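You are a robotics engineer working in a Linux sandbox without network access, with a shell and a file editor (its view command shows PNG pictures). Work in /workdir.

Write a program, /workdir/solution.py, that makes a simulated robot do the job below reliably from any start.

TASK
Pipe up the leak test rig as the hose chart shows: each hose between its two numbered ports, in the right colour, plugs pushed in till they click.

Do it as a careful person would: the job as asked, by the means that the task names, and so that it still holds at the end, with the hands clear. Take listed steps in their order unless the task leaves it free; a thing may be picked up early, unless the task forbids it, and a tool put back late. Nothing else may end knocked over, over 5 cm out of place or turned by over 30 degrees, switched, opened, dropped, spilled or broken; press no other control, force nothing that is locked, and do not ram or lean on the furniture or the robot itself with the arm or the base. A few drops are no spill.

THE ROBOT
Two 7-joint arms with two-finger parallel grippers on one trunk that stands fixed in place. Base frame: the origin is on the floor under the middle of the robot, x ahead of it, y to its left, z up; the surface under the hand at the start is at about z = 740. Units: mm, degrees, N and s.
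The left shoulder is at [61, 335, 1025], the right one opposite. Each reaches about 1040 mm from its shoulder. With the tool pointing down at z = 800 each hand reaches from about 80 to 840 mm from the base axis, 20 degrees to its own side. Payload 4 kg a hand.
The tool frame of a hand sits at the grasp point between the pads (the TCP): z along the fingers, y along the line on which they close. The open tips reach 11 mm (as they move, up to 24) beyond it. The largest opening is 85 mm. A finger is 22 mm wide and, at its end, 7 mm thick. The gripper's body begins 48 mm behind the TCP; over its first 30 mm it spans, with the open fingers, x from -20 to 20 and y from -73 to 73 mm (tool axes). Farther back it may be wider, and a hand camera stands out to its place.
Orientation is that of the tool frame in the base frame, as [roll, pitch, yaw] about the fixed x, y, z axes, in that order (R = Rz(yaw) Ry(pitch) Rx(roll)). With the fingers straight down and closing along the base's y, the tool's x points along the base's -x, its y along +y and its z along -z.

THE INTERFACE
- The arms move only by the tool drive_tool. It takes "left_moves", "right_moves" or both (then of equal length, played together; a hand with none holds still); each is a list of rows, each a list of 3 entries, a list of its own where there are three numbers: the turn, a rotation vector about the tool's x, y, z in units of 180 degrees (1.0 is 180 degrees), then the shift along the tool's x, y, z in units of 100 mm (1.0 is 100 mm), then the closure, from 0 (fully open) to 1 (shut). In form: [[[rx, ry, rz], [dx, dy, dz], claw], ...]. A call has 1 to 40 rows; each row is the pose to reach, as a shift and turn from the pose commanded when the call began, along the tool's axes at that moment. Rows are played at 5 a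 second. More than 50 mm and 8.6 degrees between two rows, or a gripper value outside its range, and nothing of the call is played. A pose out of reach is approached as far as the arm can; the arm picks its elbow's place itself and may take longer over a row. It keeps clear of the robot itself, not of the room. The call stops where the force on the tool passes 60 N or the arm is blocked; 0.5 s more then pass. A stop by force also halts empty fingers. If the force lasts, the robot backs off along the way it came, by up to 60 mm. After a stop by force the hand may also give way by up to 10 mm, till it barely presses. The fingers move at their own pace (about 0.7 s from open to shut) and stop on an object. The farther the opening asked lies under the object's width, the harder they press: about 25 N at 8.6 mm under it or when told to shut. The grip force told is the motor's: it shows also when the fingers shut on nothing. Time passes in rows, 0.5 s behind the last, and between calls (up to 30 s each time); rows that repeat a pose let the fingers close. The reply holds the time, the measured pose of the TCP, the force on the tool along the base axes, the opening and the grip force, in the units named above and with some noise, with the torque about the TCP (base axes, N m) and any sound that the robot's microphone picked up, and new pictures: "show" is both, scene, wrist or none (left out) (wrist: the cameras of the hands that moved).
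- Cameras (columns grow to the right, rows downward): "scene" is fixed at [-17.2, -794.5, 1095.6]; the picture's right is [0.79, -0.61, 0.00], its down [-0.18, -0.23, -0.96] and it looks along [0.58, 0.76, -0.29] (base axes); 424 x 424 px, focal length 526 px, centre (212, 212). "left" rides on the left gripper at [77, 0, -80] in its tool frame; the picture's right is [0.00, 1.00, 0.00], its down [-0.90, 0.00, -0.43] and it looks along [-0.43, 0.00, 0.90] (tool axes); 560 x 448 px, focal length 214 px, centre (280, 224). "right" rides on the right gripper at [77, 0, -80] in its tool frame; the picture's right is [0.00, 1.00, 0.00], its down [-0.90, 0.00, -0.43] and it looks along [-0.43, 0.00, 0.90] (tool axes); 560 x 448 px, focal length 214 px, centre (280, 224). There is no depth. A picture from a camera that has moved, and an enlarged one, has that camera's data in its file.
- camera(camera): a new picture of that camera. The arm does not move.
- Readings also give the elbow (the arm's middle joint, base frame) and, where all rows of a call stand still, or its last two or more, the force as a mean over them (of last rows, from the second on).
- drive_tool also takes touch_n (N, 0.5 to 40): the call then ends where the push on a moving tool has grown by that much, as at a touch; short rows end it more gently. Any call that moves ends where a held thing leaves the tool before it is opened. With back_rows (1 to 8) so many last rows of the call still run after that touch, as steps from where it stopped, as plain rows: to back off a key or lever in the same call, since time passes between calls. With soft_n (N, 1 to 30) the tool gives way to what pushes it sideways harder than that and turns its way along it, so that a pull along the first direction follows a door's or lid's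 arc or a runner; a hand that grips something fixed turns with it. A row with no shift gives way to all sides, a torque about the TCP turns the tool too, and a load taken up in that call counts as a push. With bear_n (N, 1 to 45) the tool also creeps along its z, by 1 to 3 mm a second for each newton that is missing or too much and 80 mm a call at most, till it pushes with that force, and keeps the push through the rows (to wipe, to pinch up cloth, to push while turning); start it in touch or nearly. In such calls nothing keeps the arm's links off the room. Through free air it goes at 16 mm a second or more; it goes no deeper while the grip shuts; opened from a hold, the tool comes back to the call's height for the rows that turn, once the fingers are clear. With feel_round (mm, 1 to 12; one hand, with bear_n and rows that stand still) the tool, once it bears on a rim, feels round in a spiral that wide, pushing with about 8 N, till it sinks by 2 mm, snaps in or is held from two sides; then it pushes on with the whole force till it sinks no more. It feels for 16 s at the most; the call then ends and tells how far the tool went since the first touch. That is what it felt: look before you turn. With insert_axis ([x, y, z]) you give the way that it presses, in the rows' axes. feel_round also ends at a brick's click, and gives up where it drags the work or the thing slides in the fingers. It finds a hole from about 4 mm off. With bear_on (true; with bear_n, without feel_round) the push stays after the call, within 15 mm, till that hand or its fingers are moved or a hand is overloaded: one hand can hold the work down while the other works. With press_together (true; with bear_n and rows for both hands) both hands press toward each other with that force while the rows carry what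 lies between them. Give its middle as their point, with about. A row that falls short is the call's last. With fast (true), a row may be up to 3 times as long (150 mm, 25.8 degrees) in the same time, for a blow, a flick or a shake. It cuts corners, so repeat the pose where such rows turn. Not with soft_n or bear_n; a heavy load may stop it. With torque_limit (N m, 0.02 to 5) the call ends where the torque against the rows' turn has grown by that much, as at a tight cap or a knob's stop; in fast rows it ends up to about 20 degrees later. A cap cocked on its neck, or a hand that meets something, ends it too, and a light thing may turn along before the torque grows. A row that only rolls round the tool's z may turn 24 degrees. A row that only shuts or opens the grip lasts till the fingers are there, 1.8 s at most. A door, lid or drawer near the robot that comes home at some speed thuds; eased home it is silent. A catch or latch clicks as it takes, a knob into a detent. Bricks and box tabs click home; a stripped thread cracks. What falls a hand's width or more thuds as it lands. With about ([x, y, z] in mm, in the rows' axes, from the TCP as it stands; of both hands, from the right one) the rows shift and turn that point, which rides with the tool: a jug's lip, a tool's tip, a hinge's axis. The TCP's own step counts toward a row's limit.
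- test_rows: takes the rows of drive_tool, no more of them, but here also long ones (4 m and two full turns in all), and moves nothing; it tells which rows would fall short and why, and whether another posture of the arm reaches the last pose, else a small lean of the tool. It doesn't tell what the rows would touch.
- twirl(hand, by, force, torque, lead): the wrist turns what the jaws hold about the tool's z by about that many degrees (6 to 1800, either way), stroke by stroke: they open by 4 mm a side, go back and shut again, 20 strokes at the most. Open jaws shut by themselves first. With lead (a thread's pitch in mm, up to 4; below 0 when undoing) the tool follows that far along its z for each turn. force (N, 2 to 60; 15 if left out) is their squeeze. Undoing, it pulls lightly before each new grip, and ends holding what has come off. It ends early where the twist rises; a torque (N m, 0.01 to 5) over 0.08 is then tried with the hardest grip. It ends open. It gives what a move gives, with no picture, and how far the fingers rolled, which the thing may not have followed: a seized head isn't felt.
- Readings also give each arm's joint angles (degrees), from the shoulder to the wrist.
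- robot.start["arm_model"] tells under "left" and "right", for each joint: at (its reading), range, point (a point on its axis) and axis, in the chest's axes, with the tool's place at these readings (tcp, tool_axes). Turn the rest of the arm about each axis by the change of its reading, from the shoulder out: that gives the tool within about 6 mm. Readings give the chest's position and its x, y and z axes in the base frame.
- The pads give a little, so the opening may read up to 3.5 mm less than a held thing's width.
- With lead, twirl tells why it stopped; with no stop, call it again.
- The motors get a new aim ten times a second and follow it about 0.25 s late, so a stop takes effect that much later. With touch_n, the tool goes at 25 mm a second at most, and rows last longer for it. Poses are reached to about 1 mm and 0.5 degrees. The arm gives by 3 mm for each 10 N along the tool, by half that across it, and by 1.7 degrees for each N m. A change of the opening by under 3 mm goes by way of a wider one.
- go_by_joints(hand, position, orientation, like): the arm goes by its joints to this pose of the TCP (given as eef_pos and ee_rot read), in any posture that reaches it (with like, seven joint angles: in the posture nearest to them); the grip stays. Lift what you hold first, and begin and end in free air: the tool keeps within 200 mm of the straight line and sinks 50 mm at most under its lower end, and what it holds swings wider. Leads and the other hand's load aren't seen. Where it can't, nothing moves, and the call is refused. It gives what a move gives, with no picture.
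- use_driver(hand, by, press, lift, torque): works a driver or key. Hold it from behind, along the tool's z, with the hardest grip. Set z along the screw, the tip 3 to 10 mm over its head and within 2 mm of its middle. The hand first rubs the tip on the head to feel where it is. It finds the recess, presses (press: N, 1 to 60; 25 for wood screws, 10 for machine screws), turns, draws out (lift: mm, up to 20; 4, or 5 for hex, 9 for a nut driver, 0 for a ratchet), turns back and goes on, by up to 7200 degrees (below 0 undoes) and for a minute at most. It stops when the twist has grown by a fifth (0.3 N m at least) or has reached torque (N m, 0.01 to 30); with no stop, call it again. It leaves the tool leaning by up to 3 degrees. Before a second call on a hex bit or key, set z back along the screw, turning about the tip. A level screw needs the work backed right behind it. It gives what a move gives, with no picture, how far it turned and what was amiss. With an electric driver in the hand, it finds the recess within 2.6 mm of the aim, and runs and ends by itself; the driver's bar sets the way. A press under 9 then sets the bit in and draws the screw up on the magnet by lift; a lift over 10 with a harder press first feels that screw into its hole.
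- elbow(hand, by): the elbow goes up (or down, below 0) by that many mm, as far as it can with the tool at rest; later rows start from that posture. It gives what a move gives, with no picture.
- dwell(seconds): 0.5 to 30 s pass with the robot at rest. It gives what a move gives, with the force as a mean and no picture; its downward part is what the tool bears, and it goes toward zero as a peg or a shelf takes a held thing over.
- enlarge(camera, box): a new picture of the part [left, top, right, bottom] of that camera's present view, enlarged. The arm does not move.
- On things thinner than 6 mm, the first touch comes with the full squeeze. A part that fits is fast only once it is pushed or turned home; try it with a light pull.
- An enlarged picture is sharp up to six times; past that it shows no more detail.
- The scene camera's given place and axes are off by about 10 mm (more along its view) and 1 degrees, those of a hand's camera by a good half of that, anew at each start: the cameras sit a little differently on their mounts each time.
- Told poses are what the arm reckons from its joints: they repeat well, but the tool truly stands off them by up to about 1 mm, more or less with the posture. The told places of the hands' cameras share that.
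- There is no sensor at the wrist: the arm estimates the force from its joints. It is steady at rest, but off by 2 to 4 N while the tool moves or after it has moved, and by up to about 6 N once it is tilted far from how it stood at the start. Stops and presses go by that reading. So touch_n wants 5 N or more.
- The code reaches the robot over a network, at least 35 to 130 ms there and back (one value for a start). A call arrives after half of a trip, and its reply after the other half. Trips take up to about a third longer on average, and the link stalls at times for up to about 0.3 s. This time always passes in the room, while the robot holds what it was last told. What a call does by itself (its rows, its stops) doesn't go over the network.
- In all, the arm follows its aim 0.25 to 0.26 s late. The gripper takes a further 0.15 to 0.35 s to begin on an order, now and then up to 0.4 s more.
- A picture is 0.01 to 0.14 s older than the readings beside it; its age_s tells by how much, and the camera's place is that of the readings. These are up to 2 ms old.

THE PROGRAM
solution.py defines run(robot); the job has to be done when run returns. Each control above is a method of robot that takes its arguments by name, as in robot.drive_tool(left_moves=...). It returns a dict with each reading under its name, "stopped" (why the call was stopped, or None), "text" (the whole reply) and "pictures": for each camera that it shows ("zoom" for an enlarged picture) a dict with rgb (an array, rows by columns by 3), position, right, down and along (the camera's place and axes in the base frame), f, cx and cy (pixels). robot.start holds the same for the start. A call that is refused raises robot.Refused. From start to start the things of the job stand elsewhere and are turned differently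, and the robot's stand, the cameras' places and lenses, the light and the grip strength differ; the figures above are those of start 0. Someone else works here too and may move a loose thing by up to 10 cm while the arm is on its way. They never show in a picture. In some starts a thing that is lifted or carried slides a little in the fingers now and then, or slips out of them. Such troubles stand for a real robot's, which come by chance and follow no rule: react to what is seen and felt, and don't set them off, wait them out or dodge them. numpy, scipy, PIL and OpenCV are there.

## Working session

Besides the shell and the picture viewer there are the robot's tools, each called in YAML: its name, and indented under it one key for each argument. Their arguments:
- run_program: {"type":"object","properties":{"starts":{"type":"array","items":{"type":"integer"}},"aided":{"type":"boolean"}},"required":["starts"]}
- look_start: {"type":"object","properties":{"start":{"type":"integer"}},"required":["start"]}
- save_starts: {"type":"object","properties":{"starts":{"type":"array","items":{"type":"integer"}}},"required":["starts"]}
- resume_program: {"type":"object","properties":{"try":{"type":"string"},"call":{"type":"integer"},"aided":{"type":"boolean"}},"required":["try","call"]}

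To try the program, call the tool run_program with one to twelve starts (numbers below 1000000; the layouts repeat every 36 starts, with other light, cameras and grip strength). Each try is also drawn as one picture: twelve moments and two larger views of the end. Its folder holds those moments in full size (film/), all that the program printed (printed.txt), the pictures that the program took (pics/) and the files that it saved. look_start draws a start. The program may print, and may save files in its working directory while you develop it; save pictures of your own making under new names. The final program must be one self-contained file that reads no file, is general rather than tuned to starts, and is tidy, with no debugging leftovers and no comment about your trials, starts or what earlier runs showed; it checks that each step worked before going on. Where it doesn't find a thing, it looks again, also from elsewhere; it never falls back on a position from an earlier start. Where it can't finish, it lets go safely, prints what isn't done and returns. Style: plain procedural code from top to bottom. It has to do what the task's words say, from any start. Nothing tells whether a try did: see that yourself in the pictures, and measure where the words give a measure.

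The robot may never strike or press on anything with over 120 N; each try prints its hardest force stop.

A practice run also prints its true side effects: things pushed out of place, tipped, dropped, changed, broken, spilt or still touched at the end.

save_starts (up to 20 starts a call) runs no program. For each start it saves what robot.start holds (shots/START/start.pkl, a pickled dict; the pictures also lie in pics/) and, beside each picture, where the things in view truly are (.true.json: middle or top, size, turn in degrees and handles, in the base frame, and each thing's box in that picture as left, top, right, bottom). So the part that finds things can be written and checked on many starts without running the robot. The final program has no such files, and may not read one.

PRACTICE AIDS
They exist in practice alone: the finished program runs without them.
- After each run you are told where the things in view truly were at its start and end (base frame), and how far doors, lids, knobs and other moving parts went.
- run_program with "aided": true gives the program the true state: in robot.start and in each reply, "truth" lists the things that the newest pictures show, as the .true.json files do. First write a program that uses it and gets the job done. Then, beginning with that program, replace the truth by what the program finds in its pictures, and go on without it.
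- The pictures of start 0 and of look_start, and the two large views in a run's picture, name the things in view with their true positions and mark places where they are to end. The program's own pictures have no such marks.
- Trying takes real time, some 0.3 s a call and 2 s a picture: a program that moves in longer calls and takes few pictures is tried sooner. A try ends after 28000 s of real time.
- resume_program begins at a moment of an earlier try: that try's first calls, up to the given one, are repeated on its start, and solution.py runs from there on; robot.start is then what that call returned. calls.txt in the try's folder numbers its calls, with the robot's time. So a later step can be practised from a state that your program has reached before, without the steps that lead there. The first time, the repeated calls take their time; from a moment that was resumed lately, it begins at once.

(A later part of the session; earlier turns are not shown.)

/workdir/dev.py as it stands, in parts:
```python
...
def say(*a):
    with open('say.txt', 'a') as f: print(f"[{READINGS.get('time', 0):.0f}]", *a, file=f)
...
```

run_program:
  starts: [32,14,8,19,2,21]

```text
start 32: the program ran to its end; ended at 2057 s after 1645 calls; force stops 0; side effects: none; picture: runs/011_start32/film.png
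truly, at the start (base frame, mm): yellow hose middle [392.0, 343.0, 744.0]; yellow hose plug middle [505.0, 330.0, 748.0], turned -108.0 degrees; yellow hose plug middle [491.0, 287.0, 748.0], turned -108.0 degrees; yellow hose middle [352.0, 139.0, 744.0]; yellow hose plug middle [464.0, 119.0, 748.0], turned -112.0 degrees; yellow hose plug middle [447.0, 76.0, 748.0], turned -112.0 degrees; blue hose middle [388.0, 216.0, 744.0]; blue hose plug middle [501.0, 220.0, 748.0], turned -100.0 degrees; blue hose plug middle [494.0, 175.0, 748.0], turned -100.0 degrees; blue hose middle [411.0, 11.0, 744.0]; blue hose plug middle [524.0, 27.0, 748.0], turned -93.0 degrees; blue hose plug middle [521.0, -18.0, 748.0], turned -93.0 degrees; blue hose middle [324.0, -180.0, 744.0]; blue hose plug middle [436.0, -163.0, 748.0], turned -93.0 degrees; blue hose plug middle [434.0, -209.0, 748.0], turned -93.0 degrees; red hose middle [386.0, -72.0, 744.0]
truly, at the end (base frame, mm): yellow hose middle [469.0, 238.0, 757.0]; yellow hose plug middle [579.0, 283.0, 770.0], turned -90.0 degrees; yellow hose plug middle [580.0, 194.0, 770.0], turned -90.0 degrees; yellow hose middle [470.0, 197.0, 758.0]; yellow hose plug middle [580.0, 241.0, 770.0], turned -90.0 degrees; yellow hose plug middle [580.0, 152.0, 770.0], turned -90.0 degrees; blue hose middle [471.0, 8.0, 758.0]; blue hose plug middle [578.0, 63.0, 770.0], turned -89.0 degrees; blue hose plug middle [580.0, -26.0, 770.0], turned -90.0 degrees; blue hose middle [477.0, 21.0, 755.0]; blue hose plug middle [579.0, 109.0, 770.0], turned -88.0 degrees; blue hose plug middle [580.0, -68.0, 770.0], turned -92.0 degrees; blue hose middle [472.0, -49.0, 759.0]; blue hose plug middle [580.0, 15.0, 770.0], turned -89.0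 degrees; blue hose plug middle [580.0, -115.0, 770.0], turned -91.0 degrees; red hose middle [472.0, -313.0, 760.0]
All hoses are plugged in as the chart shows.

start 14: the program ran to its end; ended at 2039 s after 1739 calls; force stops 0; side effects: none; picture: runs/011_start14/film.png
truly, at the start (base frame, mm): yellow hose middle [426.0, 361.0, 744.0]; yellow hose plug middle [538.0, 343.0, 748.0], turned -111.0 degrees; yellow hose plug middle [522.0, 300.0, 748.0], turned -111.0 degrees; yellow hose middle [382.0, 115.0, 747.0]; yellow hose plug middle [496.0, 115.0, 748.0], turned -102.0 degrees; yellow hose plug middle [488.0, 74.0, 748.0], turned -100.0 degrees; blue hose middle [369.0, 174.0, 746.0]; blue hose plug middle [474.0, 221.0, 748.0], turned -77.0 degrees; blue hose plug middle [479.0, 184.0, 749.0], turned -71.0 degrees; blue hose middle [389.0, 21.0, 744.0]; blue hose plug middle [502.0, 22.0, 748.0], turned -101.0 degrees; blue hose plug middle [493.0, -23.0, 748.0], turned -101.0 degrees; blue hose middle [336.0, -223.0, 744.0]; blue hose plug middle [433.0, -164.0, 748.0], turned -70.0 degrees; blue hose plug middle [449.0, -207.0, 748.0], turned -70.0 degrees; red hose middle [372.0, -88.0, 744.0]
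truly, at the end (base frame, mm): yellow hose middle [469.0, 239.0, 756.0]; yellow hose plug middle [579.0, 283.0, 770.0], turned -90.0 degrees; yellow hose plug middle [580.0, 194.0, 770.0], turned -91.0 degrees; yellow hose middle [470.0, 197.0, 758.0]; yellow hose plug middle [580.0, 241.0, 770.0], turned -90.0 degrees; yellow hose plug middle [580.0, 152.0, 770.0], turned -91.0 degrees; blue hose middle [469.0, 18.0, 758.0]; blue hose plug middle [579.0, 62.0, 770.0], turned -89.0 degrees; blue hose plug middle [579.0, -26.0, 770.0], turned -91.0 degrees; blue hose middle [477.0, 21.0, 756.0]; blue hose plug middle [580.0, 109.0, 770.0], turned -88.0 degrees; blue hose plug middle [580.0, -68.0, 770.0], turned -92.0 degrees; blue hose middle [472.0, -49.0, 761.0]; blue hose plug middle [580.0, 15.0, 770.0], turned -89.0 degrees; blue hose plug middle [579.0, -115.0, 770.0], turned -91.0 degrees; red hose middle [473.0, -225.0, 756.0]
All hoses are plugged in as the chart shows.

start 8: the program ran to its end; ended at 871 s after 745 calls; force stops 0; side effects: none; picture: runs/011_start8/film.png
truly, at the start (base frame, mm): yellow hose middle [572.0, 372.0, 744.0]; yellow hose plug middle [669.0, 435.0, 748.0], turned -69.0 degrees; yellow hose plug middle [689.0, 374.0, 748.0], turned -76.0 degrees; yellow hose middle [509.0, 209.0, 744.0]; yellow hose plug middle [623.0, 218.0, 748.0], turned -97.0 degrees; yellow hose plug middle [617.0, 173.0, 748.0], turned -97.0 degrees; blue hose middle [528.0, 344.0, 746.0]; blue hose plug middle [639.0, 385.0, 748.0], turned -82.0 degrees; blue hose plug middle [640.0, 301.0, 748.0], turned -98.0 degrees; blue hose middle [535.0, 122.0, 744.0]; blue hose plug middle [648.0, 114.0, 748.0], turned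 -106.0 degrees; blue hose plug middle [635.0, 69.0, 748.0], turned -106.0 degrees; blue hose middle [487.0, -82.0, 746.0]; blue hose plug middle [572.0, -150.0, 749.0], turned -136.0 degrees; blue hose plug middle [587.0, -126.0, 748.0], turned -107.0 degrees; red hose middle [598.0, -22.0, 744.0]
truly, at the end (base frame, mm): yellow hose middle [620.0, 339.0, 756.0]; yellow hose plug middle [729.0, 382.0, 770.0], turned -89.0 degrees; yellow hose plug middle [730.0, 294.0, 770.0], turned -91.0 degrees; yellow hose middle [620.0, 297.0, 759.0]; yellow hose plug middle [730.0, 340.0, 770.0], turned -90.0 degrees; yellow hose plug middle [730.0, 252.0, 770.0], turned -90.0 degrees; blue hose middle [621.0, 81.0, 761.0]; blue hose plug middle [696.0, 2.0, 760.0], turned -142.0 degrees; blue hose plug middle [730.0, 73.0, 770.0], turned -90.0 degrees; blue hose middle [627.0, 121.0, 755.0]; blue hose plug middle [730.0, 209.0, 770.0], turned -88.0 degrees; blue hose plug middle [729.0, 32.0, 769.0], turned -91.0 degrees; blue hose middle [510.0, -73.0, 746.0]; blue hose plug middle [611.0, -113.0, 749.0], turned -120.0 degrees; blue hose plug middle [619.0, -81.0, 748.0], turned -87.0 degrees; red hose middle [418.0, 12.0, 743.0]
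Not done: no hose is made between ports 1 and 3 (yellow), 2 and 4 (yellow), 6 and 8 (blue), 7 and 10 (blue), 11 and 14 (red), 12 and 15 (red), 13 and 16 (red)

start 19: the program ran to its end; ended at 394 s after 369 calls; force stops 0; side effects: none; picture: runs/011_start19/film.png
truly, at the start (base frame, mm): yellow hose middle [477.0, 425.0, 744.0]; yellow hose plug middle [591.0, 429.0, 748.0], turned -99.0 degrees; yellow hose plug middle [583.0, 384.0, 748.0], turned -99.0 degrees; yellow hose middle [494.0, 248.0, 747.0]; yellow hose plug middle [591.0, 182.0, 748.0], turned -138.0 degrees; yellow hose plug middle [524.0, 134.0, 753.0], turned -151.0 degrees; blue hose middle [552.0, 287.0, 747.0]; blue hose plug middle [658.0, 325.0, 748.0], turned -80.0 degrees; blue hose plug middle [661.0, 304.0, 748.0], turned -71.0 degrees; blue hose middle [581.0, 180.0, 744.0]; blue hose plug middle [688.0, 232.0, 748.0], turned -77.0 degrees; blue hose plug middle [694.0, 138.0, 748.0], turned -98.0 degrees; blue hose middle [548.0, -55.0, 744.0]; blue hose plug middle [657.0, -84.0, 748.0], turned -117.0 degrees; blue hose plug middle [637.0, -125.0, 748.0], turned -117.0 degrees; red hose middle [551.0, 93.0, 744.0]
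truly, at the end (base frame, mm): yellow hose middle [620.0, 338.0, 757.0]; yellow hose plug middle [730.0, 382.0, 770.0], turned -90.0 degrees; yellow hose plug middle [730.0, 294.0, 770.0], turned -90.0 degrees; yellow hose middle [359.0, 296.0, 682.0]; yellow hose plug middle [379.0, 159.0, 745.0], turned -67.0 degrees; yellow hose plug middle [363.0, 282.0, 529.0], turned 98.0 degrees; blue hose middle [413.0, 322.0, 740.0]; blue hose plug middle [509.0, 398.0, 749.0], turned -68.0 degrees; blue hose plug middle [530.0, 281.0, 748.0], turned -94.0 degrees; blue hose middle [417.0, 169.0, 741.0]; blue hose plug middle [507.0, 243.0, 748.0], turned -62.0 degrees; blue hose plug middle [530.0, 180.0, 748.0], turned -71.0 degrees; blue hose middle [548.0, -55.0, 744.0]; blue hose plug middle [657.0, -84.0, 748.0], turned -117.0 degrees; blue hose plug middle [637.0, -125.0, 748.0], turned -117.0 degrees; red hose middle [551.0, 94.0, 744.0]
Not done: no hose is made between ports 2 and 4 (yellow), 5 and 9 (blue), 6 and 8 (blue), 7 and 10 (blue), 11 and 14 (red), 12 and 15 (red), 13 and 16 (red)

start 2: the program ran to its end; ended at 1288 s after 1044 calls; force stops 0; side effects: none; picture: runs/011_start2/film.png
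truly, at the start (base frame, mm): yellow hose middle [474.0, 404.0, 744.0]; yellow hose plug middle [587.0, 393.0, 748.0], turned -107.0 degrees; yellow hose plug middle [574.0, 349.0, 748.0], turned -107.0 degrees; yellow hose middle [471.0, 192.0, 744.0]; yellow hose plug middle [585.0, 200.0, 748.0], turned -98.0 degrees; yellow hose plug middle [579.0, 154.0, 748.0], turned -98.0 degrees; blue hose middle [557.0, 189.0, 746.0]; blue hose plug middle [662.0, 212.0, 748.0], turned -77.0 degrees; blue hose plug middle [672.0, 167.0, 748.0], turned -77.0 degrees; blue hose middle [533.0, 75.0, 744.0]; blue hose plug middle [643.0, 104.0, 748.0], turned -87.0 degrees; blue hose plug middle [645.0, 58.0, 748.0], turned -87.0 degrees; blue hose middle [561.0, -55.0, 751.0]; blue hose plug middle [656.0, 2.0, 749.0], turned -67.0 degrees; blue hose plug middle [664.0, -12.0, 748.0], turned -59.0 degrees; red hose middle [587.0, -55.0, 744.0]
truly, at the end (base frame, mm): yellow hose middle [620.0, 339.0, 757.0]; yellow hose plug middle [730.0, 383.0, 770.0], turned -90.0 degrees; yellow hose plug middle [730.0, 294.0, 770.0], turned -90.0 degrees; yellow hose middle [619.0, 298.0, 759.0]; yellow hose plug middle [729.0, 341.0, 770.0], turned -90.0 degrees; yellow hose plug middle [729.0, 252.0, 770.0], turned -90.0 degrees; blue hose middle [622.0, 135.0, 759.0]; blue hose plug middle [729.0, 163.0, 770.0], turned -90.0 degrees; blue hose plug middle [730.0, 74.0, 770.0], turned -90.0 degrees; blue hose middle [626.0, 121.0, 756.0]; blue hose plug middle [729.0, 209.0, 770.0], turned -89.0 degrees; blue hose plug middle [730.0, 32.0, 770.0], turned -92.0 degrees; blue hose middle [621.0, 53.0, 761.0]; blue hose plug middle [730.0, 116.0, 770.0], turned -90.0 degrees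; blue hose plug middle [729.0, -15.0, 770.0], turned -90.0 degrees; red hose middle [623.0, -126.0, 756.0]
All hoses are plugged in as the chart shows.

start 21: the program ran to its end; ended at 473 s after 433 calls; force stops 0; side effects: none; picture: runs/011_start21/film.png
truly, at the start (base frame, mm): yellow hose middle [430.0, 350.0, 744.0]; yellow hose plug middle [540.0, 377.0, 748.0], turned -88.0 degrees; yellow hose plug middle [542.0, 331.0, 748.0], turned -88.0 degrees; yellow hose middle [530.0, 127.0, 763.0]; yellow hose plug middle [616.0, 199.0, 750.0], turned -140.0 degrees; yellow hose plug middle [636.0, 155.0, 747.0], turned -20.0 degrees; blue hose middle [517.0, 236.0, 744.0]; blue hose plug middle [623.0, 278.0, 748.0], turned -80.0 degrees; blue hose plug middle [631.0, 233.0, 748.0], turned -80.0 degrees; blue hose middle [506.0, 105.0, 748.0]; blue hose plug middle [594.0, 37.0, 748.0], turned -137.0 degrees; blue hose plug middle [582.0, 24.0, 748.0], turned -126.0 degrees; blue hose middle [484.0, -150.0, 744.0]; blue hose plug middle [596.0, -132.0, 748.0], turned -92.0 degrees; blue hose plug middle [594.0, -178.0, 748.0], turned -92.0 degrees; red hose middle [466.0, -41.0, 744.0]
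truly, at the end (base frame, mm): yellow hose middle [570.0, 289.0, 757.0]; yellow hose plug middle [679.0, 332.0, 770.0], turned -90.0 degrees; yellow hose plug middle [680.0, 243.0, 770.0], turned -90.0 degrees; yellow hose middle [562.0, 294.0, 760.0]; yellow hose plug middle [679.0, 290.0, 770.0], turned 91.0 degrees; yellow hose plug middle [666.0, 317.0, 747.0], turned 91.0 degrees; blue hose middle [368.0, 231.0, 743.0]; blue hose plug middle [478.0, 262.0, 748.0], turned -89.0 degrees; blue hose plug middle [480.0, 207.0, 748.0], turned -89.0 degrees; blue hose middle [530.0, 119.0, 744.0]; blue hose plug middle [549.0, 10.0, 748.0], turned 178.0 degrees; blue hose plug middle [526.0, 7.0, 748.0], turned -171.0 degrees; blue hose middle [484.0, -150.0, 744.0]; blue hose plug middle [596.0, -132.0, 748.0], turned -92.0 degrees; blue hose plug middle [594.0, -178.0, 748.0], turned -92.0 degrees; red hose middle [466.0, -41.0, 744.0]
Not done: no hose is made between ports 2 and 4 (yellow), 5 and 9 (blue), 6 and 8 (blue), 7 and 10 (blue), 11 and 14 (red), 12 and 15 (red), 13 and 16 (red)
```

```bash
cd /workdir; wc -l runs/011_start*/say.txt; cat > brief.sh <<'EOF'
#!/bin/bash
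# short log of a run dir
grep -v -E "^\[[0-9]+\]       |_held|noreach|heard: snap|INSERT $" $1/say.txt | sed -E 's/ real [0-9]+ cpu [0-9]+//; s/ [0-9]\.[0-9]{2}\/[0-9]\.[0-9]{2}\)/)/g; s/seated \[([^]]*)\]/s[\1]/; s/, / /g; s/  +/ /g' | cut -c1-${2:-150}
EOF
chmod +x brief.sh; ./brief.sh runs/011_start32 | head -120
```

```text
   780 runs/011_start14/say.txt
    82 runs/011_start19/say.txt
   350 runs/011_start2/say.txt
   158 runs/011_start21/say.txt
   665 runs/011_start32/say.txt
   304 runs/011_start8/say.txt
  2339 total
[32] 001_scene plugs 16 s[]
[32] PULL_BACK b(96,269,9 y-10 p0) b(104,224,9 y-10 p1)
[48] grip left [279. 276. 5.] i34 yaw -98 tilt 30 open 19 room 5.8 price 0.0 -> True 4.4
[64] 002_scene plugs 16 s[]
[64] PLUG_IN y(91,379,9 y-18 p1) -> 1
[78] grip left [ 94. 380. 9.] iNone yaw -18 tilt 16 open 26 room 10.7 price 0.0 -> True 13.9
[89] short {'left': ([21.0 331.0 53.0] [-7.6 -0.4 -0.7] 0.8 [-15.7 -0.5 2.6])} []
[90] short {'left': ([54.0 331.0 52.0] [7.8 1.0 0.8] 0.6 [1.1 0.2 -0.9])} []
[94] short {'left': ([21.0 330.0 53.0] [-6.5 0.2 -0.8] 0.6 [-12.2 1.5 0.9])} []
[95] short {'left': ([54.0 330.0 52.0] [6.8 -0.6 0.9] 0.8 [0.3 -0.7 -0.3])} []
[98] short {'left': ([21.0 331.0 55.0] [-8.1 -0.1 -2.5] 1.1 [-15.6 -0.3 0.9])} []
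[100] short {'left': ([54.0 331.0 51.0] [8.6 0.2 2.2] 1.0 [0.0 0.0 -0.7])} []
[103] short {'left': ([20.0 331.0 50.0] [-16.9 -0.3 0.7] 0.4 [-2.4 0.0 2.4])} ["stopped in row 6 (left hand): the force on the tool changed by as much
[108] short {'left': ([20.0 333.0 52.0] [-8.0 -2.1 -0.3] 1.2 [-16.0 -1.5 4.7])} []
[110] short {'left': ([53.0 331.0 51.0] [8.3 2.0 -0.2] 1.1 [1.1 0.2 -0.2])} []
[113] short {'left': ([20.0 328.0 52.0] [-18.4 -0.5 -0.2] 0.6 [-2.2 -0.6 -0.4])} ["stopped in row 6 (left hand): the force on the tool changed by as m
[117] short {'left': ([21.0 331.0 57.0] [-17.9 -0.4 0.3] 0.7 [-2.4 0.8 0.2])} ["stopped in row 6 (left hand): the force on the tool changed by as much
[122] short {'left': ([21.0 330.0 47.0] [-18.1 -0.3 0.1] 0.6 [-2.3 -0.8 1.1])} ["stopped in row 7 (left hand): the force on the tool changed by as muc
[123] -> insert False
[136] 011_scene plugs 16 s[]
[136] PLUG_IN y(87,333,9 y-5 p-0) -> 1
[148] grip left [ 90. 333. 9.] iNone yaw -5 tilt 15 open 26 room 19.8 price 0.0 -> True 13.6
[158] short {'left': ([20.0 330.0 53.0] [-7.8 -0.2 -0.1] 0.8 [-15.2 1.9 2.1])} []
[159] short {'left': ([53.0 330.0 52.0] [7.7 0.2 0.7] 0.4 [0.2 -0.8 -0.5])} []
[162] short {'left': ([20.0 331.0 53.0] [-7.2 -0.2 -0.5] 0.9 [-13.5 0.0 2.0])} []
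[164] short {'left': ([53.0 331.0 52.0] [7.5 0.8 1.2] 0.7 [0.5 0.5 -0.7])} []
[167] short {'left': ([20.0 330.0 56.0] [-8.2 0.3 -2.5] 1.3 [-15.8 0.0 1.1])} []
[169] short {'left': ([53.0 330.0 52.0] [9.3 -0.7 2.6] 1.1 [-0.3 0.4 -0.4])} []
[172] short {'left': ([20.0 330.0 51.0] [-17.6 0.3 -0.6] 0.8 [-1.5 0.4 -0.2])} ["stopped in row 7 (left hand): the force on the tool changed by as muc
[176] short {'left': ([20.0 333.0 53.0] [-17.6 0.8 -0.5] 0.8 [-2.6 0.0 0.1])} ["stopped in row 6 (left hand): the force on the tool changed by as much
[180] short {'left': ([20.0 328.0 54.0] [-17.7 -0.5 -0.9] 0.9 [-2.4 0.2 -0.3])} ["stopped in row 6 (left hand): the force on the tool changed by as mu
[185] short {'left': ([20.0 331.0 58.0] [-18.1 -0.2 -0.1] 0.6 [-0.7 1.2 -1.5])} ["stopped in row 6 (left hand): the force on the tool changed by as mu
[190] short {'left': ([20.0 330.0 49.0] [-18.0 0.7 -0.8] 0.6 [-0.8 1.2 -0.6])} ["stopped in row 7 (left hand): the force on the tool changed by as muc
[191] -> insert False
[204] 020_scene plugs 16 s[]
[204] PLUG_IN y(86,330,9 y-2 p-0) -> 1
[217] grip left [ 89. 330. 9.] iNone yaw -2 tilt 15 open 26 room 19.9 price 0.0 -> True 13.9
[227] short {'left': ([20.0 331.0 52.0] [-6.6 -0.7 0.3] 0.7 [-13.0 0.2 4.5])} []
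[229] short {'left': ([53.0 331.0 51.0] [7.3 0.5 -0.9] 0.7 [1.1 0.4 -0.8])} []
[232] short {'left': ([19.0 330.0 53.0] [-7.4 0.1 -0.3] 0.9 [-13.9 0.9 1.0])} []
[234] short {'left': ([52.0 330.0 52.0] [7.7 -0.8 0.9] 0.9 [0.0 -0.4 -0.9])} []
[236] short {'left': ([19.0 330.0 56.0] [-8.3 0.3 -2.8] 1.1 [-13.8 0.0 -0.8])} []
[238] short {'left': ([52.0 330.0 52.0] [8.0 0.5 2.4] 1.1 [0.5 0.5 -1.3])} []
[241] short {'left': ([19.0 331.0 51.0] [-16.7 -0.0 1.3] 0.5 [-1.5 -0.3 2.4])} ["stopped in row 7 (left hand): the force on the tool changed by as muc
[246] short {'left': ([19.0 333.0 53.0] [-17.5 -1.4 -0.1] 0.8 [-1.2 -1.3 -0.9])} ["stopped in row 6 (left hand): the force on the tool changed by as m
[250] short {'left': ([20.0 328.0 53.0] [-17.5 -0.1 -0.8] 0.7 [-1.2 0.6 -1.2])} ["stopped in row 7 (left hand): the force on the tool changed by as mu
[255] short {'left': ([19.0 330.0 58.0] [-17.9 0.4 0.4] 0.6 [-2.7 -0.2 0.9])} ["stopped in row 6 (left hand): the force on the tool changed by as much
[259] short {'left': ([19.0 331.0 48.0] [-17.9 -0.1 -0.6] 0.9 [-1.5 0.6 1.0])} ["stopped in row 6 (left hand): the force on the tool changed by as muc
[260] -> insert False
[273] 029_scene plugs 16 s[]
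[273] PLUG_IN y(87,329,9 y-1 p0) -> 1
[286] grip left [ 90. 329. 9.] iNone yaw -1 tilt 15 open 26 room 19.9 price 0.0 -> True 13.9
[296] short {'left': ([19.0 331.0 53.0] [-8.1 0.1 -0.1] 0.7 [-14.9 1.7 2.7])} []
[298] short {'left': ([52.0 331.0 52.0] [8.1 -0.5 -0.0] 0.8 [1.3 0.2 0.3])} []
[312] 032_scene plugs 16 s[1]
[312] PLUG_IN y(87,203,9 y-47 p1) -> 3
[324] grip left [ 90. 205. 9.] iNone yaw -47 tilt 16 open 26 room 20.0 price 0.0 -> True 14.5
[343] 034_scene plugs 16 s[1 3]
[343] PLUG_IN y(134,165,9 y-24 p0) -> 2
[357] grip left [137. 167. 9.] iNone yaw -24 tilt 15 open 26 room 7.9 price 0.0 -> True 13.9
[367] short {'left': ([19.0 289.0 53.0] [-5.8 -0.3 -0.6] 0.4 [-11.0 -0.6 3.2])} []
[368] short {'left': ([52.0 289.0 52.0] [7.0 0.7 -0.1] 0.6 [0.4 0.3 -1.2])} []
[372] short {'left': ([19.0 289.0 53.0] [-7.9 -0.5 -0.5] 0.7 [-15.3 -0.3 5.3])} []
[373] short {'left': ([52.0 289.0 52.0] [7.8 0.3 -0.1] 0.5 [-0.3 0.4 -0.1])} []
[376] short {'left': ([19.0 289.0 56.0] [-8.0 -0.4 -2.4] 1.0 [-13.9 0.4 2.7])} []
[378] short {'left': ([52.0 289.0 52.0] [7.9 -0.1 1.6] 0.8 [1.3 -0.2 -1.1])} []
[381] short {'left': ([19.0 289.0 51.0] [-16.5 -0.5 1.2] 0.7 [-2.0 1.3 3.1])} ["stopped in row 6 (left hand): the force on the tool changed by as much
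[386] short {'left': ([19.0 291.0 53.0] [-17.6 -1.0 -0.9] 0.6 [-2.3 -0.1 0.3])} ["stopped in row 7 (left hand): the force on the tool changed by as mu
[390] short {'left': ([19.0 286.0 53.0] [-7.9 1.9 -0.3] 1.0 [-16.5 3.6 4.9])} []
[392] short {'left': ([52.0 289.0 52.0] [8.5 -1.5 0.3] 0.9 [1.7 0.1 -1.0])} []
[395] short {'left': ([19.0 289.0 59.0] [-18.2 -0.2 -0.8] 0.6 [-1.7 1.1 0.0])} ["stopped in row 7 (left hand): the force on the tool changed by as muc
[399] short {'left': ([19.0 289.0 48.0] [-17.4 -1.1 -1.2] 1.0 [-2.0 0.5 0.5])} ["stopped in row 7 (left hand): the force on the tool changed by as muc
[401] -> insert False
[413] 043_scene plugs 16 s[1 3]
[413] PLUG_IN y(87,287,10 y-7 p-1) -> 2
[427] grip left [ 90. 287. 10.] iNone yaw -7 tilt 14 open 26 room 3.8 price 0.0 -> True 14.5
[449] 045_scene plugs 16 s[1 2 3]
[449] PLUG_IN y(80,169,9 y-39 p0) -> 4
[463] grip left [ 82. 171. 9.] iNone yaw -39 tilt 15 open 26 room 19.2 price 0.0 -> True 14.5
[473] short {'left': ([49.0 200.0 175.0] [5.2 0.5 0.5] 0.5 [0.7 0.8 -1.4])} []
[480] 047_scene plugs 16 s[1 2 3 4]
[480] PULL_BACK r(110,-74,9 y-15 p-0) r(98,-30,9 y-15 p0)
[494] grip right [280. -4. 5.] i34 yaw 73 tilt 30 open 19 room 5.3 price 0.0 -> True 4.1
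[509] 048_scene plugs 16 s[1 2 3 4]
[509] PLUG_IN b(74,75,9 y-4 p1) -> 5
[521] grip left [77. 76. 9.] iNone yaw -4 tilt 16 open 26 room 11.0 price 0.0 -> True 13.9
[542] 050_scene plugs 16 s[1 2 3 4 5]
[542] PLUG_IN b(121,-4,9 y-63 p-0) -> 9
[554] grip right [122. -2. 9.] iNone yaw -63 tilt 15 open 26 room 20.0 price 0.0 -> True 14.5
[572] 052_scene plugs 16 s[1 2 3 4 5 9]
[572] PLUG_IN b(227,246,10 y-30 p1) -> 6
[572] -> plug_in False
[572] PLUG_IN b(232,227,10 y-14 p3) -> 6
[572] -> plug_in False
[572] LAY_OPEN b(227,246,10 y-30 p1)
[584] grip left [267. 269. 9.] i4 yaw -30 tilt 0 open 19 room 4.5 price 0.0 -> True 5.3
[596] 053_scene plugs 16 s[1 2 3 4 5 9]
[596] PLUG_IN b(218,201,10 y-8 p3) -> 6
[596] -> plug_in False
[596] PLUG_IN b(219,179,10 y1 p2) -> 6
[596] -> plug_in False
[596] LAY_OPEN b(218,201,10 y-8 p3)
[610] grip left [268. 209. 8.] i5 yaw -12 tilt 0 open 19 room 4.7 price 0.2 -> True 4.4
[622] 054_scene plugs 16 s[1 2 3 4 5 9]
[622] PLUG_IN b(218,156,9 y-9 p-1) -> 6
[622] -> plug_in False
[622] PLUG_IN b(220,136,9 y-1 p-1) -> 6
[622] -> plug_in False
[622] LAY_OPEN b(218,156,9 y-9 p-1)
[636] grip left [273. 167. 8.] i6 yaw -14 tilt 0 open 19 room 4.1 price 0.5 -> True 5.3
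[648] 055_scene plugs 16 s[1 2 3 4 5 9]
[648] PLUG_IN b(221,181,9 y1 p0) -> 6
[661] grip left [224. 181. 9.] iNone yaw 1 tilt 15 open 26 room 9.3 price 0.0 -> True 13.9
[675] short {'left': ([50.0 110.0 175.0] [5.3 1.3 -0.2] 0.5 [-0.1 -0.4 1.3])} []
[684] 057_scene plugs 16 s[1 2 3 4 5 6 9]
[684] PLUG_IN b(113,-27,9 y-47 p1) -> 8
[698] grip right [112. -28. 9.] iNone yaw -43 tilt 20 open 20 room 3.7 price 4.2 -> True 13.9
[705] short {'right': ([17.0 22.0 56.0] [-7.7 -0.0 -0.5] 1.1 [-15.9 -1.6 4.3])} []
[707] short {'right': ([50.0 22.0 55.0] [8.1 -0.7 0.3] 0.9 [-0.8 0.3 1.1])} []
[710] short {'right': ([17.0 22.0 56.0] [-7.7 0.1 -0.6] 1.3 [-15.7 -2.1 3.8])} []
```

```bash
cd /workdir; cat > brief.sh <<'EOF'
#!/bin/bash
# short log of a run dir
grep -v -E "^\[[0-9]+\]       |_held|noreach|heard: snap|INSERT $|short .*\[ ?[0-9]{1,2}\.0, " $1/say.txt | sed -E 's/ real [0-9]+ cpu [0-9]+//; s/ [0-9]\.[0-9]{2}\/[0-9]\.[0-9]{2}\)/)/g; s/seated \[([^]]*)\]/s[\1]/; s/, / /g; s/  +/ /g; s/iNone //; s/\. / /g; s/ -> True / w/; s/_scene plugs/:/; s/grip (l|r)[a-z]+/\1/; s/open /o/; s/room /r/; s/price /p/; s/tilt /t/; s/yaw /y/' | python3 -c "
import sys,re
out=''
for l in sys.stdin:
    l=l.strip(); t,_,r=l.partition(' ')
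    m=re.match(r'(\d+): (\d+) s\[(.*)\]',r)
    if m: out+='\n'+t+' #'+m[1]+(' !'+m[2] if m[2]!='16' else '')+' s%d'%len(m[3].split())
    else: out+=' '+r[:${2:-130}]
print(out)"
EOF
./brief.sh runs/011_start32 | tail -n +15 | cut -c1-260; ./brief.sh runs/011_start19 | cut -c1-400;
```

```text
[596] #053 s6 PLUG_IN b(218,201,10 y-8 p3) -> 6 -> plug_in False PLUG_IN b(219,179,10 y1 p2) -> 6 -> plug_in False LAY_OPEN b(218,201,10 y-8 p3) l [268 209 8.] i5 y-12 t0 o19 r4.7 p0.2 w4.4
[622] #054 s6 PLUG_IN b(218,156,9 y-9 p-1) -> 6 -> plug_in False PLUG_IN b(220,136,9 y-1 p-1) -> 6 -> plug_in False LAY_OPEN b(218,156,9 y-9 p-1) l [273 167 8.] i6 y-14 t0 o19 r4.1 p0.5 w5.3
[648] #055 s6 PLUG_IN b(221,181,9 y1 p0) -> 6 l [224 181 9.] y1 t15 o26 r9.3 p0.0 w13.9
[684] #057 s7 PLUG_IN b(113,-27,9 y-47 p1) -> 8 r [112 -28 9.] y-43 t20 o20 r3.7 p4.2 w13.9 -> insert False
[751] #066 s7 PLUG_IN b(65,4,11 y-33 p2) -> 8 -> plug_in False LAY_OPEN b(65,4,11 y-33 p2) l [153 64 9.] i16 y-33 t0 o14 r3.6 p4.2 w5.3
[776] #067 s7 PLUG_IN b(183,-50,12 y-81 p-8) -> 8 r [183 -47 12.] y-81 t7 o26 r8.1 p0.0 w14.5 -> insert False
[844] #076 s7 PLUG_IN b(76,12,10 y-28 p-1) -> 8 -> plug_in False LAY_OPEN b(76,12,10 y-28 p-1) l [195 97 8.] i24 y-47 t0 o19 r5.8 p5.0 w4.8 short {'left': ([195.0 110.0 235.0] [-8.8 -4.0 3.7] 1.1 [-0.7 -0.2 -0.1]) 'right': ([195.0 -330.0 235.0] [-0.3 0.2 0.3] 
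[868] #077 s7 PLUG_IN b(72,52,10 y-10 p-1) -> 8 r [75 52 10.] y-10 t14 o26 r19.8 p0.0 w13.9 -> insert False
[932] #086 s7 PLUG_IN b(83,23,10 y-16 p-4) -> 8 r [86 24 11.] y-19 t16 o20 r4.1 p4.4 w14.8
[966] #088 s8 PLUG_IN b(162,-114,9 y-3 p0) -> 7 r [ 165 -114 9.] y-3 t15 o26 r10.8 p0.0 w13.9 -> insert False
[1036] #097 s8 PLUG_IN b(88,62,10 y1 p-5) -> 7 r [91 62 10.] y1 t10 o26 r4.0 p0.0 w13.9 -> insert False
[1106] #106 s8 PLUG_IN b(89,59,10 y-0 p-5) -> 7 r [92 59 10.] y-0 t10 o26 r4.7 p0.0 w13.9 -> insert False
[1177] #115 s8 PLUG_IN b(89,60,11 y-0 p-6) -> 7 r [92 60 11.] y-0 t9 o26 r5.3 p0.0 w14.5
[1215] #117 s9 PLUG_IN b(127,-99,8 y-66 p1) -> 10 r [128 -96 8.] y-66 t16 o26 r19.9 p0.0 w14.5 -> insert False
[1283] #126 s9 PLUG_IN b(100,-88,9 y-50 p1) -> 10 r [102 -86 9.] y-50 t16 o26 r19.9 p0.0 w14.8
[1315] #128 s10 PLUG_IN r(101,-219,9 y10 p1) -> 11 r [ 104 -219 9.] y10 t16 o26 r10.7 p0.0 w13.9 -> insert False
[1383] #137 s10 PLUG_IN r(87,-124,9 y-2 p1) -> 11 r [ 90 -124 9.] y-2 t16 o26 r19.9 p0.0 w13.9 -> insert False
[1450] #146 s10 PLUG_IN r(87,-119,9 y0 p1) -> 11 r [ 90 -119 9.] y0 t16 o26 r19.8 p0.0 w13.9
[1484] #148 s11 PLUG_IN r(117,-260,9 y-61 p-1) -> 14 r [ 119 -258 9.] y-61 t14 o26 r20.0 p0.0 w13.9 -> insert False
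[1549] #157 s11 PLUG_IN r(72,-240,9 y-41 p2) -> 14 r [ 74 -239 9.] y-41 t17 o26 r19.9 p0.0 w13.9
[1580] #159 s12 PLUG_IN r(121,-321,9 y-1 p1) -> 12 r [ 124 -321 9.] y-1 t16 o26 r11.1 p0.0 w13.9
[1619] #161 s13 PLUG_IN r(137,-319,10 y-70 p1) -> 15 r [ 138 -316 10.] y-70 t16 o26 r19.9 p0.0 w14.5 -> insert False
[1690] #170 s13 PLUG_IN r(89,-295,8 y-43 p-1) -> 15 r [ 92 -293 8.] y-43 t14 o26 r14.0 p0.0 w13.9 -> insert False
[1755] #179 s13 PLUG_IN r(87,-295,9 y-42 p1) -> 15 r [ 89 -293 9.] y-42 t16 o26 r14.3 p0.0 w14.5 -> insert False
[1822] #188 s13 PLUG_IN r(86,-297,9 y-44 p1) -> 15 r [ 89 -295 9.] y-44 t16 o26 r16.2 p0.0 w14.5 -> insert False
[1887] #197 s13 PLUG_IN r(81,-292,8 y-39 p0) -> 15 r [ 84 -290 8.] y-39 t15 o26 r9.3 p0.0 w13.9
[1917] #199 s14 PLUG_IN r(219,-7,9 y-6 p-1) -> 13 r [222 -7 9.] y-6 t14 o26 r17.4 p0.0 w13.9 -> insert False
[1988] #208 s14 PLUG_IN r(87,-203,10 y3 p-4) -> 13 r [ 86 -203 10.] y3 t11 o20 r1.6 p6.3 w14.8
[2023] #210 s15 PLUG_IN r(119,-351,8 y-61 p2) -> 16 r [ 121 -348 8.] y-61 t17 o26 r19.9 p0.0 w14.5
[2056] #212 s16

[36] #001 s0 PULL_BACK b(89,272,8 y9 p3) b(85,252,9 y18 p2) l [260 209 11.] i36 y-57 t0 o19 r6.1 p0.5 w5.2
[63] #002 s0 PULL_BACK b(222,333,6 y-11 p1) b(137,145,8 y-19 p1) -> pull_back False PULL_BACK b(123,203,8 y-13 p1) b(236,242,11 y-21 p-3) -> pull_back False PLUG_IN y(157,379,9 y-9 p0) -> 1 l [160 379 9.] y-9 t15 o26 r10.7 p0.0 w14.0
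[100] #004 !15 s1
[111] #005 !15 s1
[125] #006 !15 s1 PLUG_IN y(139,177,10 y-65 p-6) -> 3 l [139 177 10.] y-63 t15 o20 r1.9 p5.8 w14.3
[157] #008 s2 PULL_BACK y(270,223,11 y-51 p-2) y(312,192,5 y-53 p8) NOT THERE 009_hover l [382 329 3.] i39 y79 t30 o19 r3.8 p1.9 -> False 18.9 CARRY FAILED 18.9 []
[177] #010 s2 PULL_BACK b(216,341,7 y-2 p-2) b(138,144,8 y-19 p0) -> pull_back False PULL_BACK b(216,341,7 y-2 p-2) b(138,144,8 y-19 p0) -> pull_back False PULL_BACK b(216,341,7 y-2 p-2) b(138,144,8 y-19 p0) -> pull_back False PULL_BACK b(123,203,8 y-14 p1) b(236,243,10 y-23 p-4) l [358 297 42.] i41 y-14 t30 o19 r0.1 p6.8 -> False 0.0 CARRY FAILED 0.0 []
[200] #011 s2 PULL_BACK b(215,341,8 y-4 p0) b(235,242,12 y-22 p-4) l [351 332 52.] i34 y64 t30 o19 r17.7 p0.0 -> False 0.0 CARRY FAILED 0.0 []
[227] #012 s2 PULL_BACK y(270,223,7 y-51 p-9) y(312,193,6 y-53 p5) -> pull_back False PULL_BACK b(124,203,8 y-13 p0) b(138,145,8 y-19 p0) l [307 223 4.] i37 y84 t30 o14 r0.9 p6.0 w5.2
[255] #013 !15 s2
[266] #014 !15 s2
[279] #015 !15 s2
[290] #016 !15 s2
[301] #017 !15 s2
[312] #018 !15 s2
[325] #019 !15 s2
[336] #020 !15 s2
[347] #021 !15 s2
[359] #022 !15 s2
[371] #023 !15 s2
[383] #024 !15 s2
[394] #025 !15 s2
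```

```bash
cd /workdir; ./brief.sh runs/011_start21 | cut -c1-330;  ./brief.sh runs/011_start8 | cut -c1-330
```

```text
[32] #001 s0 PULL_BACK b(74,277,9 y10 p1) b(67,232,10 y11 p3) l [249 222 3.] i34 y98 t30 o19 r5.0 p0.0 w5.1
[62] #002 s0 PULL_BACK y(80,195,12 y42 p-9) y(62,153,9 y19 p3) l [223 94 50.] i31 y28 t30 o19 r18.2 p0.8 w4.8
[90] #003 s0 PLUG_IN y(156,377,6 y1 p3) -> 1 l [159 377 6.] y1 t18 o26 r12.3 p0.8 w13.9
[124] #005 s1 PLUG_IN y(124,190,10 y-62 p4) -> 3 l [126 192 10.] y-62 t19 o26 r20.0 p0.0 w13.9
[154] #007 s2 PLUG_IN y(218,123,18 y5 p-2) -> 2 l [225 123 18.] y2 t17 o26 r4.0 p3.8 -> False 0.0 CARRY FAILED 0.0 []
[178] #008 s2 PLUG_IN y(215,117,17 y1 p-2) -> 2 l [222 117 18.] y-2 t18 o26 r2.0 p6.1 -> False 0.0 CARRY FAILED 0.0 []
[204] #009 s2 PULL_BACK y(213,112,17 y1 p-2) y(211,103,7 y6 p4) NOT THERE 010_hover l [390 86 3.] i35 y50 t0 o19 r2.8 p1.3 -> False 19.7 CARRY FAILED 19.7 []
[225] #011 !15 s2 PLUG_IN y(212,110,18 y-2 p-4) -> 2 l [219 110 19.] y-2 t11 o26 r3.5 p2.4 -> False 0.0 CARRY FAILED 0.0 []
[249] #012 s2 PLUG_IN y(208,109,12 y27 p-11) -> 2 l [217 104 14.] y26 t13 o26 r0.6 p8.8 w13.9
[283] #014 s3 PLUG_IN y(31,316,5 y1 p2) -> 4 -> plug_in False LAY_OPEN y(31,316,5 y1 p2) -> lay_oFalse
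[295] #015 s3 PLUG_IN y(30,315,6 y-2 p7) -> 4 -> plug_in False LAY_OPEN y(30,315,6 y-2 p7) -> lay_oFalse
[308] #016 s3 PLUG_IN y(31,316,5 y-0 p4) -> 4 -> plug_in False LAY_OPEN y(31,316,5 y-0 p4) -> lay_oFalse
[320] #017 s3 PLUG_IN y(31,315,8 y-0 p3) -> 4 -> plug_in False LAY_OPEN y(31,315,8 y-0 p3) -> lay_oFalse
[331] #018 s3 PLUG_IN y(31,315,7 y-1 p3) -> 4 -> plug_in False LAY_OPEN y(31,315,7 y-1 p3) -> lay_oFalse
[344] #019 s3 PLUG_IN y(31,316,6 y1 p3) -> 4 -> plug_in False LAY_OPEN y(31,316,6 y1 p3) -> lay_oFalse
[355] #020 s3 PLUG_IN y(31,315,7 y0 p5) -> 4 -> plug_in False LAY_OPEN y(31,315,7 y0 p5) -> lay_oFalse
[366] #021 s3 PLUG_IN y(31,315,7 y-2 p4) -> 4 -> plug_in False LAY_OPEN y(31,315,7 y-2 p4) -> lay_oFalse
[378] #022 s3 PLUG_IN y(31,316,5 y1 p2) -> 4 -> plug_in False LAY_OPEN y(31,316,5 y1 p2) -> lay_oFalse
[392] #023 s3 PLUG_IN y(32,315,10 y3 p9) -> 4 -> plug_in False LAY_OPEN y(32,315,10 y3 p9) -> lay_oFalse
[402] #024 s3 PLUG_IN y(30,315,7 y-2 p6) -> 4 -> plug_in False LAY_OPEN y(30,315,7 y-2 p6) -> lay_oFalse
[414] #025 s3 PLUG_IN y(31,316,5 y2 p3) -> 4 -> plug_in False LAY_OPEN y(31,316,5 y2 p3) -> lay_oFalse
[427] #026 s3 PLUG_IN y(31,315,8 y0 p2) -> 4 -> plug_in False LAY_OPEN y(31,315,8 y0 p2) -> lay_oFalse
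[440] #027 s3 PLUG_IN y(31,315,7 y-2 p5) -> 4 -> plug_in False LAY_OPEN y(31,315,7 y-2 p5) -> lay_oFalse
[451] #028 s3 PLUG_IN y(31,315,6 y1 p4) -> 4 -> plug_in False LAY_OPEN y(31,315,6 y1 p4) -> lay_oFalse
[462] #029 s3 PLUG_IN y(32,316,10 y3 p10) -> 4 -> plug_in False LAY_OPEN y(32,316,10 y3 p10) -> lay_oFalse
[473] #030 s3 PLUG_IN y(30,315,7 y-2 p5) -> 4 -> plug_in False LAY_OPEN y(30,315,7 y-2 p5) -> lay_oFalse

[34] #001 s0 PULL_BACK b(109,333,11 y7 p2) b(108,251,9 y-8 p0) l [290 292 6.] i34 y94 t30 o19 r7.2 p0.0 w5.0
[64] #002 s0 PULL_BACK b(231,295,13 y21 p-0) b(217,217,8 y8 p0) l [398 216 3.] i34 y92 t30 o19 r5.1 p0.0 -> False 0.7 CARRY FAILED 0.7 []
[94] #003 s0 PULL_BACK b(230,297,11 y19 p1) b(210,218,11 y6 p2) l [394 214 5.] i34 y102 t30 o19 r3.4 p0.1 -> False 0.0 CARRY FAILED 0.0 []
[120] #004 s0 PULL_BACK b(231,297,11 y20 p-1) b(208,220,9 y6 p3) l [390 205 6.] i36 y-51 t30 o19 r6.8 p0.5 -> False 0.0 CARRY FAILED 0.0 []
[144] #005 s0 PULL_BACK b(230,297,13 y20 p-1) b(209,220,9 y7 p2) l [395 223 3.] i32 y84 t30 o19 r6.5 p0.5 -> False 0.0 CARRY FAILED 0.0 []
[171] #006 s0 PULL_BACK b(230,297,11 y19 p1) b(208,220,10 y6 p0) l [392 228 10.] i31 y70 t30 o19 r5.5 p0.8 -> False 0.0 CARRY FAILED 0.0 []
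[197] #007 s0 PLUG_IN y(85,379,10 y21 p2) -> 1 l [ 88 378 10.] y21 t17 o26 r20.0 p0.0 w13.9
[232] #009 s1 PLUG_IN y(110,193,10 y-52 p1) -> 3 l [117 202 9.] y-49 t20 o20 r3.4 p5.0 w13.9 -> insert False
[299] #018 s1 PLUG_IN y(85,213,9 y-44 p2) -> 3 l [ 87 215 9.] y-44 t17 o26 r20.0 p0.0 w14.5
[334] #020 s2 PULL_BACK b(140,286,10 y-37 p1) b(195,235,10 y-48 p1) l [296 387 6.] i34 y44 t30 o19 r5.1 p0.0 w4.3
[365] #021 s2 PLUG_IN y(125,168,10 y-7 p2) -> 2 l [128 168 10.] y-7 t17 o26 r11.7 p0.0 w13.9
[399] #023 s3 PLUG_IN y(122,140,10 y-63 p2) -> 4 l [123 143 10.] y-59 t21 o26 r19.2 p2.3 w13.9
[431] #025 s4 PULL_BACK r(42,-105,9 y-3 p2) r(35,-61,9 y-3 p3) l [220 -66 5.] i34 y77 t30 o19 r6.9 p0.0 w4.3
[462] #026 s4 PLUG_IN b(99,63,9 y-16 p1) -> 5 l [102 64 9.] y-16 t16 o26 r10.9 p0.0 w13.9
[498] #028 s5 PLUG_IN b(126,-5,10 y-66 p0) -> 9 r [127 -2 10.] y-66 t15 o26 r20.0 p0.0 w14.5
[536] #030 s6 PLUG_IN b(215,311,10 y-11 p-1) -> 6 l [218 311 10.] y-11 t14 o26 r10.4 p0.0 w13.9
[573] #032 s7 PLUG_IN b(124,-27,9 y-52 p0) -> 8 l [123 -28 9.] y-52 t15 o20 r3.3 p3.0 w14.9
[605] #034 s8 PLUG_IN b(160,-177,10 y-17 p-0) -> 7 -> plug_in False PLUG_IN b(174,-199,12 y-46 p-5) -> 7 -> plug_in False LAY_OPEN b(160,-177,10 y-17 p-0) r [ 271 -144 3.] i18 y163 t0 o19 r3.9 p3.5 w5.6 short {'left': ([195.0 330.0 235.0] [0.4 -0.4 0.2] 0.2 [0.5 -0.5 1.1]) 'right': ([195.0 -110.0 235.0] [-43.2 -25.5 -53.0] 159.6
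[631] #035 !6 s1 short {'left': ([195.0 370.0 235.0] [10.8 -55.5 -4.0] 0.9 [0.1 -0.6 -0.5]) 'right': ([195.0 -70.0 235.0] [-43.3 -65.5 -53.1] 159.6 short {'left': ([195.0 150.0 235.0] [20.7 154.4 -8.7] 2.0 [-0.2 0.2 0.8]) 'right': ([195.0 -290.0 235.0] [-42.8 154.6 -53.0] 159.6
[640] #036 !8 s2 short {'left': ([195.0 290.0 235.0] [19.9 13.5 -7.1] 1.5 [1.4 -1.1 1.6]) 'right': ([195.0 -150.0 235.0] [-43.1 14.5 -53.1] 159.6 [ short {'left': ([195.0 70.0 235.0] [28.1 214.3 -10.3] 2.5 [-0.3 -0.5 1.7]) 'right': ([195.0 -370.0 235.0] [-42.7 234.6 -53.0] 159.
[649] #037 !10 s2 short {'left': ([195.0 110.0 235.0] [33.1 164.2 -13.8] 2.9 [-1.4 -0.3 -0.8]) 'right': ([195.0 -330.0 235.0] [-42.8 194.6 -53.0] 15
[660] #038 !8 s2
[670] #039 !9 s1 short {'left': ([195.0 290.0 235.0] [36.6 -15.5 -15.2] 3.2 [1.5 0.2 0.0]) 'right': ([195.0 -150.0 235.0] [-43.1 14.6 -53.0] 159.6  short {'left': ([195.0 70.0 235.0] [42.7 188.6 -16.8] 3.9 [-0.9 0.3 0.8]) 'right': ([195.0 -370.0 235.0] [-42.7 234.5 -53.1] 159.6
[680] #040 !6 s1 short {'left': ([195.0 110.0 235.0] [46.5 143.6 -18.3] 3.9 [0.6 -0.3 0.4]) 'right': ([195.0 -330.0 235.0] [-42.8 194.6 -53.0] 159.
[690] #041 !8 s2 UNPLUG b#6(out-0.0) short {'left': ([195.0 200.0 250.0] [43.2 50.9 -31.7] 3.9 [0.5 -0.7 -0.4]) 'right': ([195.0 -330.0 250.0] [-42.8 194.5 -68.0] 159. l [ 19 111 31.] y-0 t15 o26 r8.4 p0.0 w13.9 heard ['heard: pop'] short {'left': ([195.0 150.0 235.0] [55.6 -37.5 -57.4] 14.5 [0.2 -0.8 0.4]) 'right': ([195.0 -290
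[715] #042 !12 s3 PLUG_IN y(185,270,5 y60 p-21) -> 3 -> plug_in False LAY_OPEN y(185,270,5 y60 p-21) -> lay_oFalse short {'left': ([195.0 290.0 235.0] [54.8 -141.2 -50.9] 12.5 [0.1 -0.1 1.6]) 'right': ([195.0 -150.0 235.0] [-43.1 14.3 -53.0] 159 short {'left': ([195.0 70.0 235.0] [58.8 81.1 -47.3] 12.0 [1.1 -0.7 1.8]) 'right': (
[726] #043 !11 s4 UNPLUG b#9(out0.3) short {'left': ([195.0 200.0 250.0] [55.7 -46.9 -60.3] 11.3 [0.3 0.0 0.2]) 'right': ([195.0 -400.0 250.0] [-42.6 264.7 -68.0] 159. l [ 19 -20 30.] y2 t18 o26 r6.0 p0.0 w14.5 heard ['heard: pop'] short {'left': ([195.0 110.0 235.0] [55.5 -124.2 -57.0] 14.2 [0.4 1.1 1.1]) 'right': ([195.0 -330.
[752] #044 s6 PLUG_IN b(83,-16,6 y-51 p8) -> 9 short {'left': ([195.0 200.0 250.0] [55.2 -162.9 -65.2] 12.4 [1.4 -0.3 1.4]) 'right': ([195.0 -400.0 250.0] [-42.7 264.5 -67.8] 15 l [ 83 -16 7.] y-51 t23 o20 r2.6 p4.9 w14.5 short {'left': ([195.0 150.0 235.0] [131.8 -159.3 -57.3] 20.7 [0.8 -0.1 2.0]) 'right': ([195.0 -290.0 235.0]
[782] #047 !15 s6 short {'left': ([195.0 70.0 235.0] [118.7 -30.4 -50.3] 18.0 [0.5 0.2 0.9]) 'right': ([195.0 -370.0 235.0] [-42.8 234.0 -52.8] 159. short {'left': ([195.0 290.0 235.0] [112.2 -221.2 -47.6] 15.9 [2.1 -0.7 0.9]) 'right': ([195.0 -150.0 235.0] [-43.2 13.9 -52.8] 15
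[791] #048 !14 s7 short {'left': ([195.0 110.0 235.0] [106.5 -39.1 -46.0] 15.1 [-0.2 -0.6 1.8]) 'right': ([195.0 -330.0 235.0] [-42.9 194.0 -52.8] 1 short {'left': ([195.0 330.0 235.0] [102.4 -229.0 -43.4] 14.1 [0.8 -1.9 2.0]) 'right': ([195.0 -110.0 235.0] [-43.3 -26.2 -52.8] 1
[802] #049 !13 s7 PLUG_IN b(31,141,9 y25 p4) -> 6 -> plug_in False LAY_OPEN b(31,141,9 y25 p4) short {'left': ([195.0 200.0 250.0] [97.5 -93.7 -56.5] 13.4 [0.7 -0.1 1.8]) 'right': ([195.0 -330.0 250.0] [-42.9 194.0 -67.8] 159 short {'left': ([195.0 200.0 250.0] [92.7 -89.7 -52.8] 12.4 [0.7 0.7 1.3]) 'right': ([195.0 -330.0 250.0
[826] #050 !9 s3 PLUG_IN b(49,123,9 y30 p6) -> 9 short {'left': ([195.0 200.0 250.0] [72.7 -78.8 -65.4] 1.1 [-0.8 0.2 0.9]) 'right': ([195.0 -400.0 250.0] [-42.7 264.4 -67.8] 159. l [ 52 121 9.] y30 t21 o26 r4.4 p0.0 w13.9 CARRY FAILED 13.9 [] short {'left': ([195.0 70.0 235.0] [109.1 -85.7 -67.0] 14.1 [0.2 0.1 1.2]) 'right': ([
[850] #051 s7 PLUG_IN b(45,-38,31 y-47 p-1) -> 6 short {'left': ([195.0 200.0 250.0] [99.1 -169.0 -73.2] 12.2 [0.5 0.0 -0.1]) 'right': ([195.0 -418.0 250.0] [-42.6 282.1 -67.8] 15 l [ 52 -30 31.] y-44 t18 o26 r0.3 p9.3 -> False 0.0 CARRY FAILED 0.0 [] short {'left': ([195.0 110.0 235.0] [95.2 -129.8 -56.9] 46.0 [1.6 -0.5 0.2]) '
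[871] #052 !14 s6 UNPLUG y#4(out3.7) -> unplug False UNPLUG y#3(out3.0) -> unplug False
```

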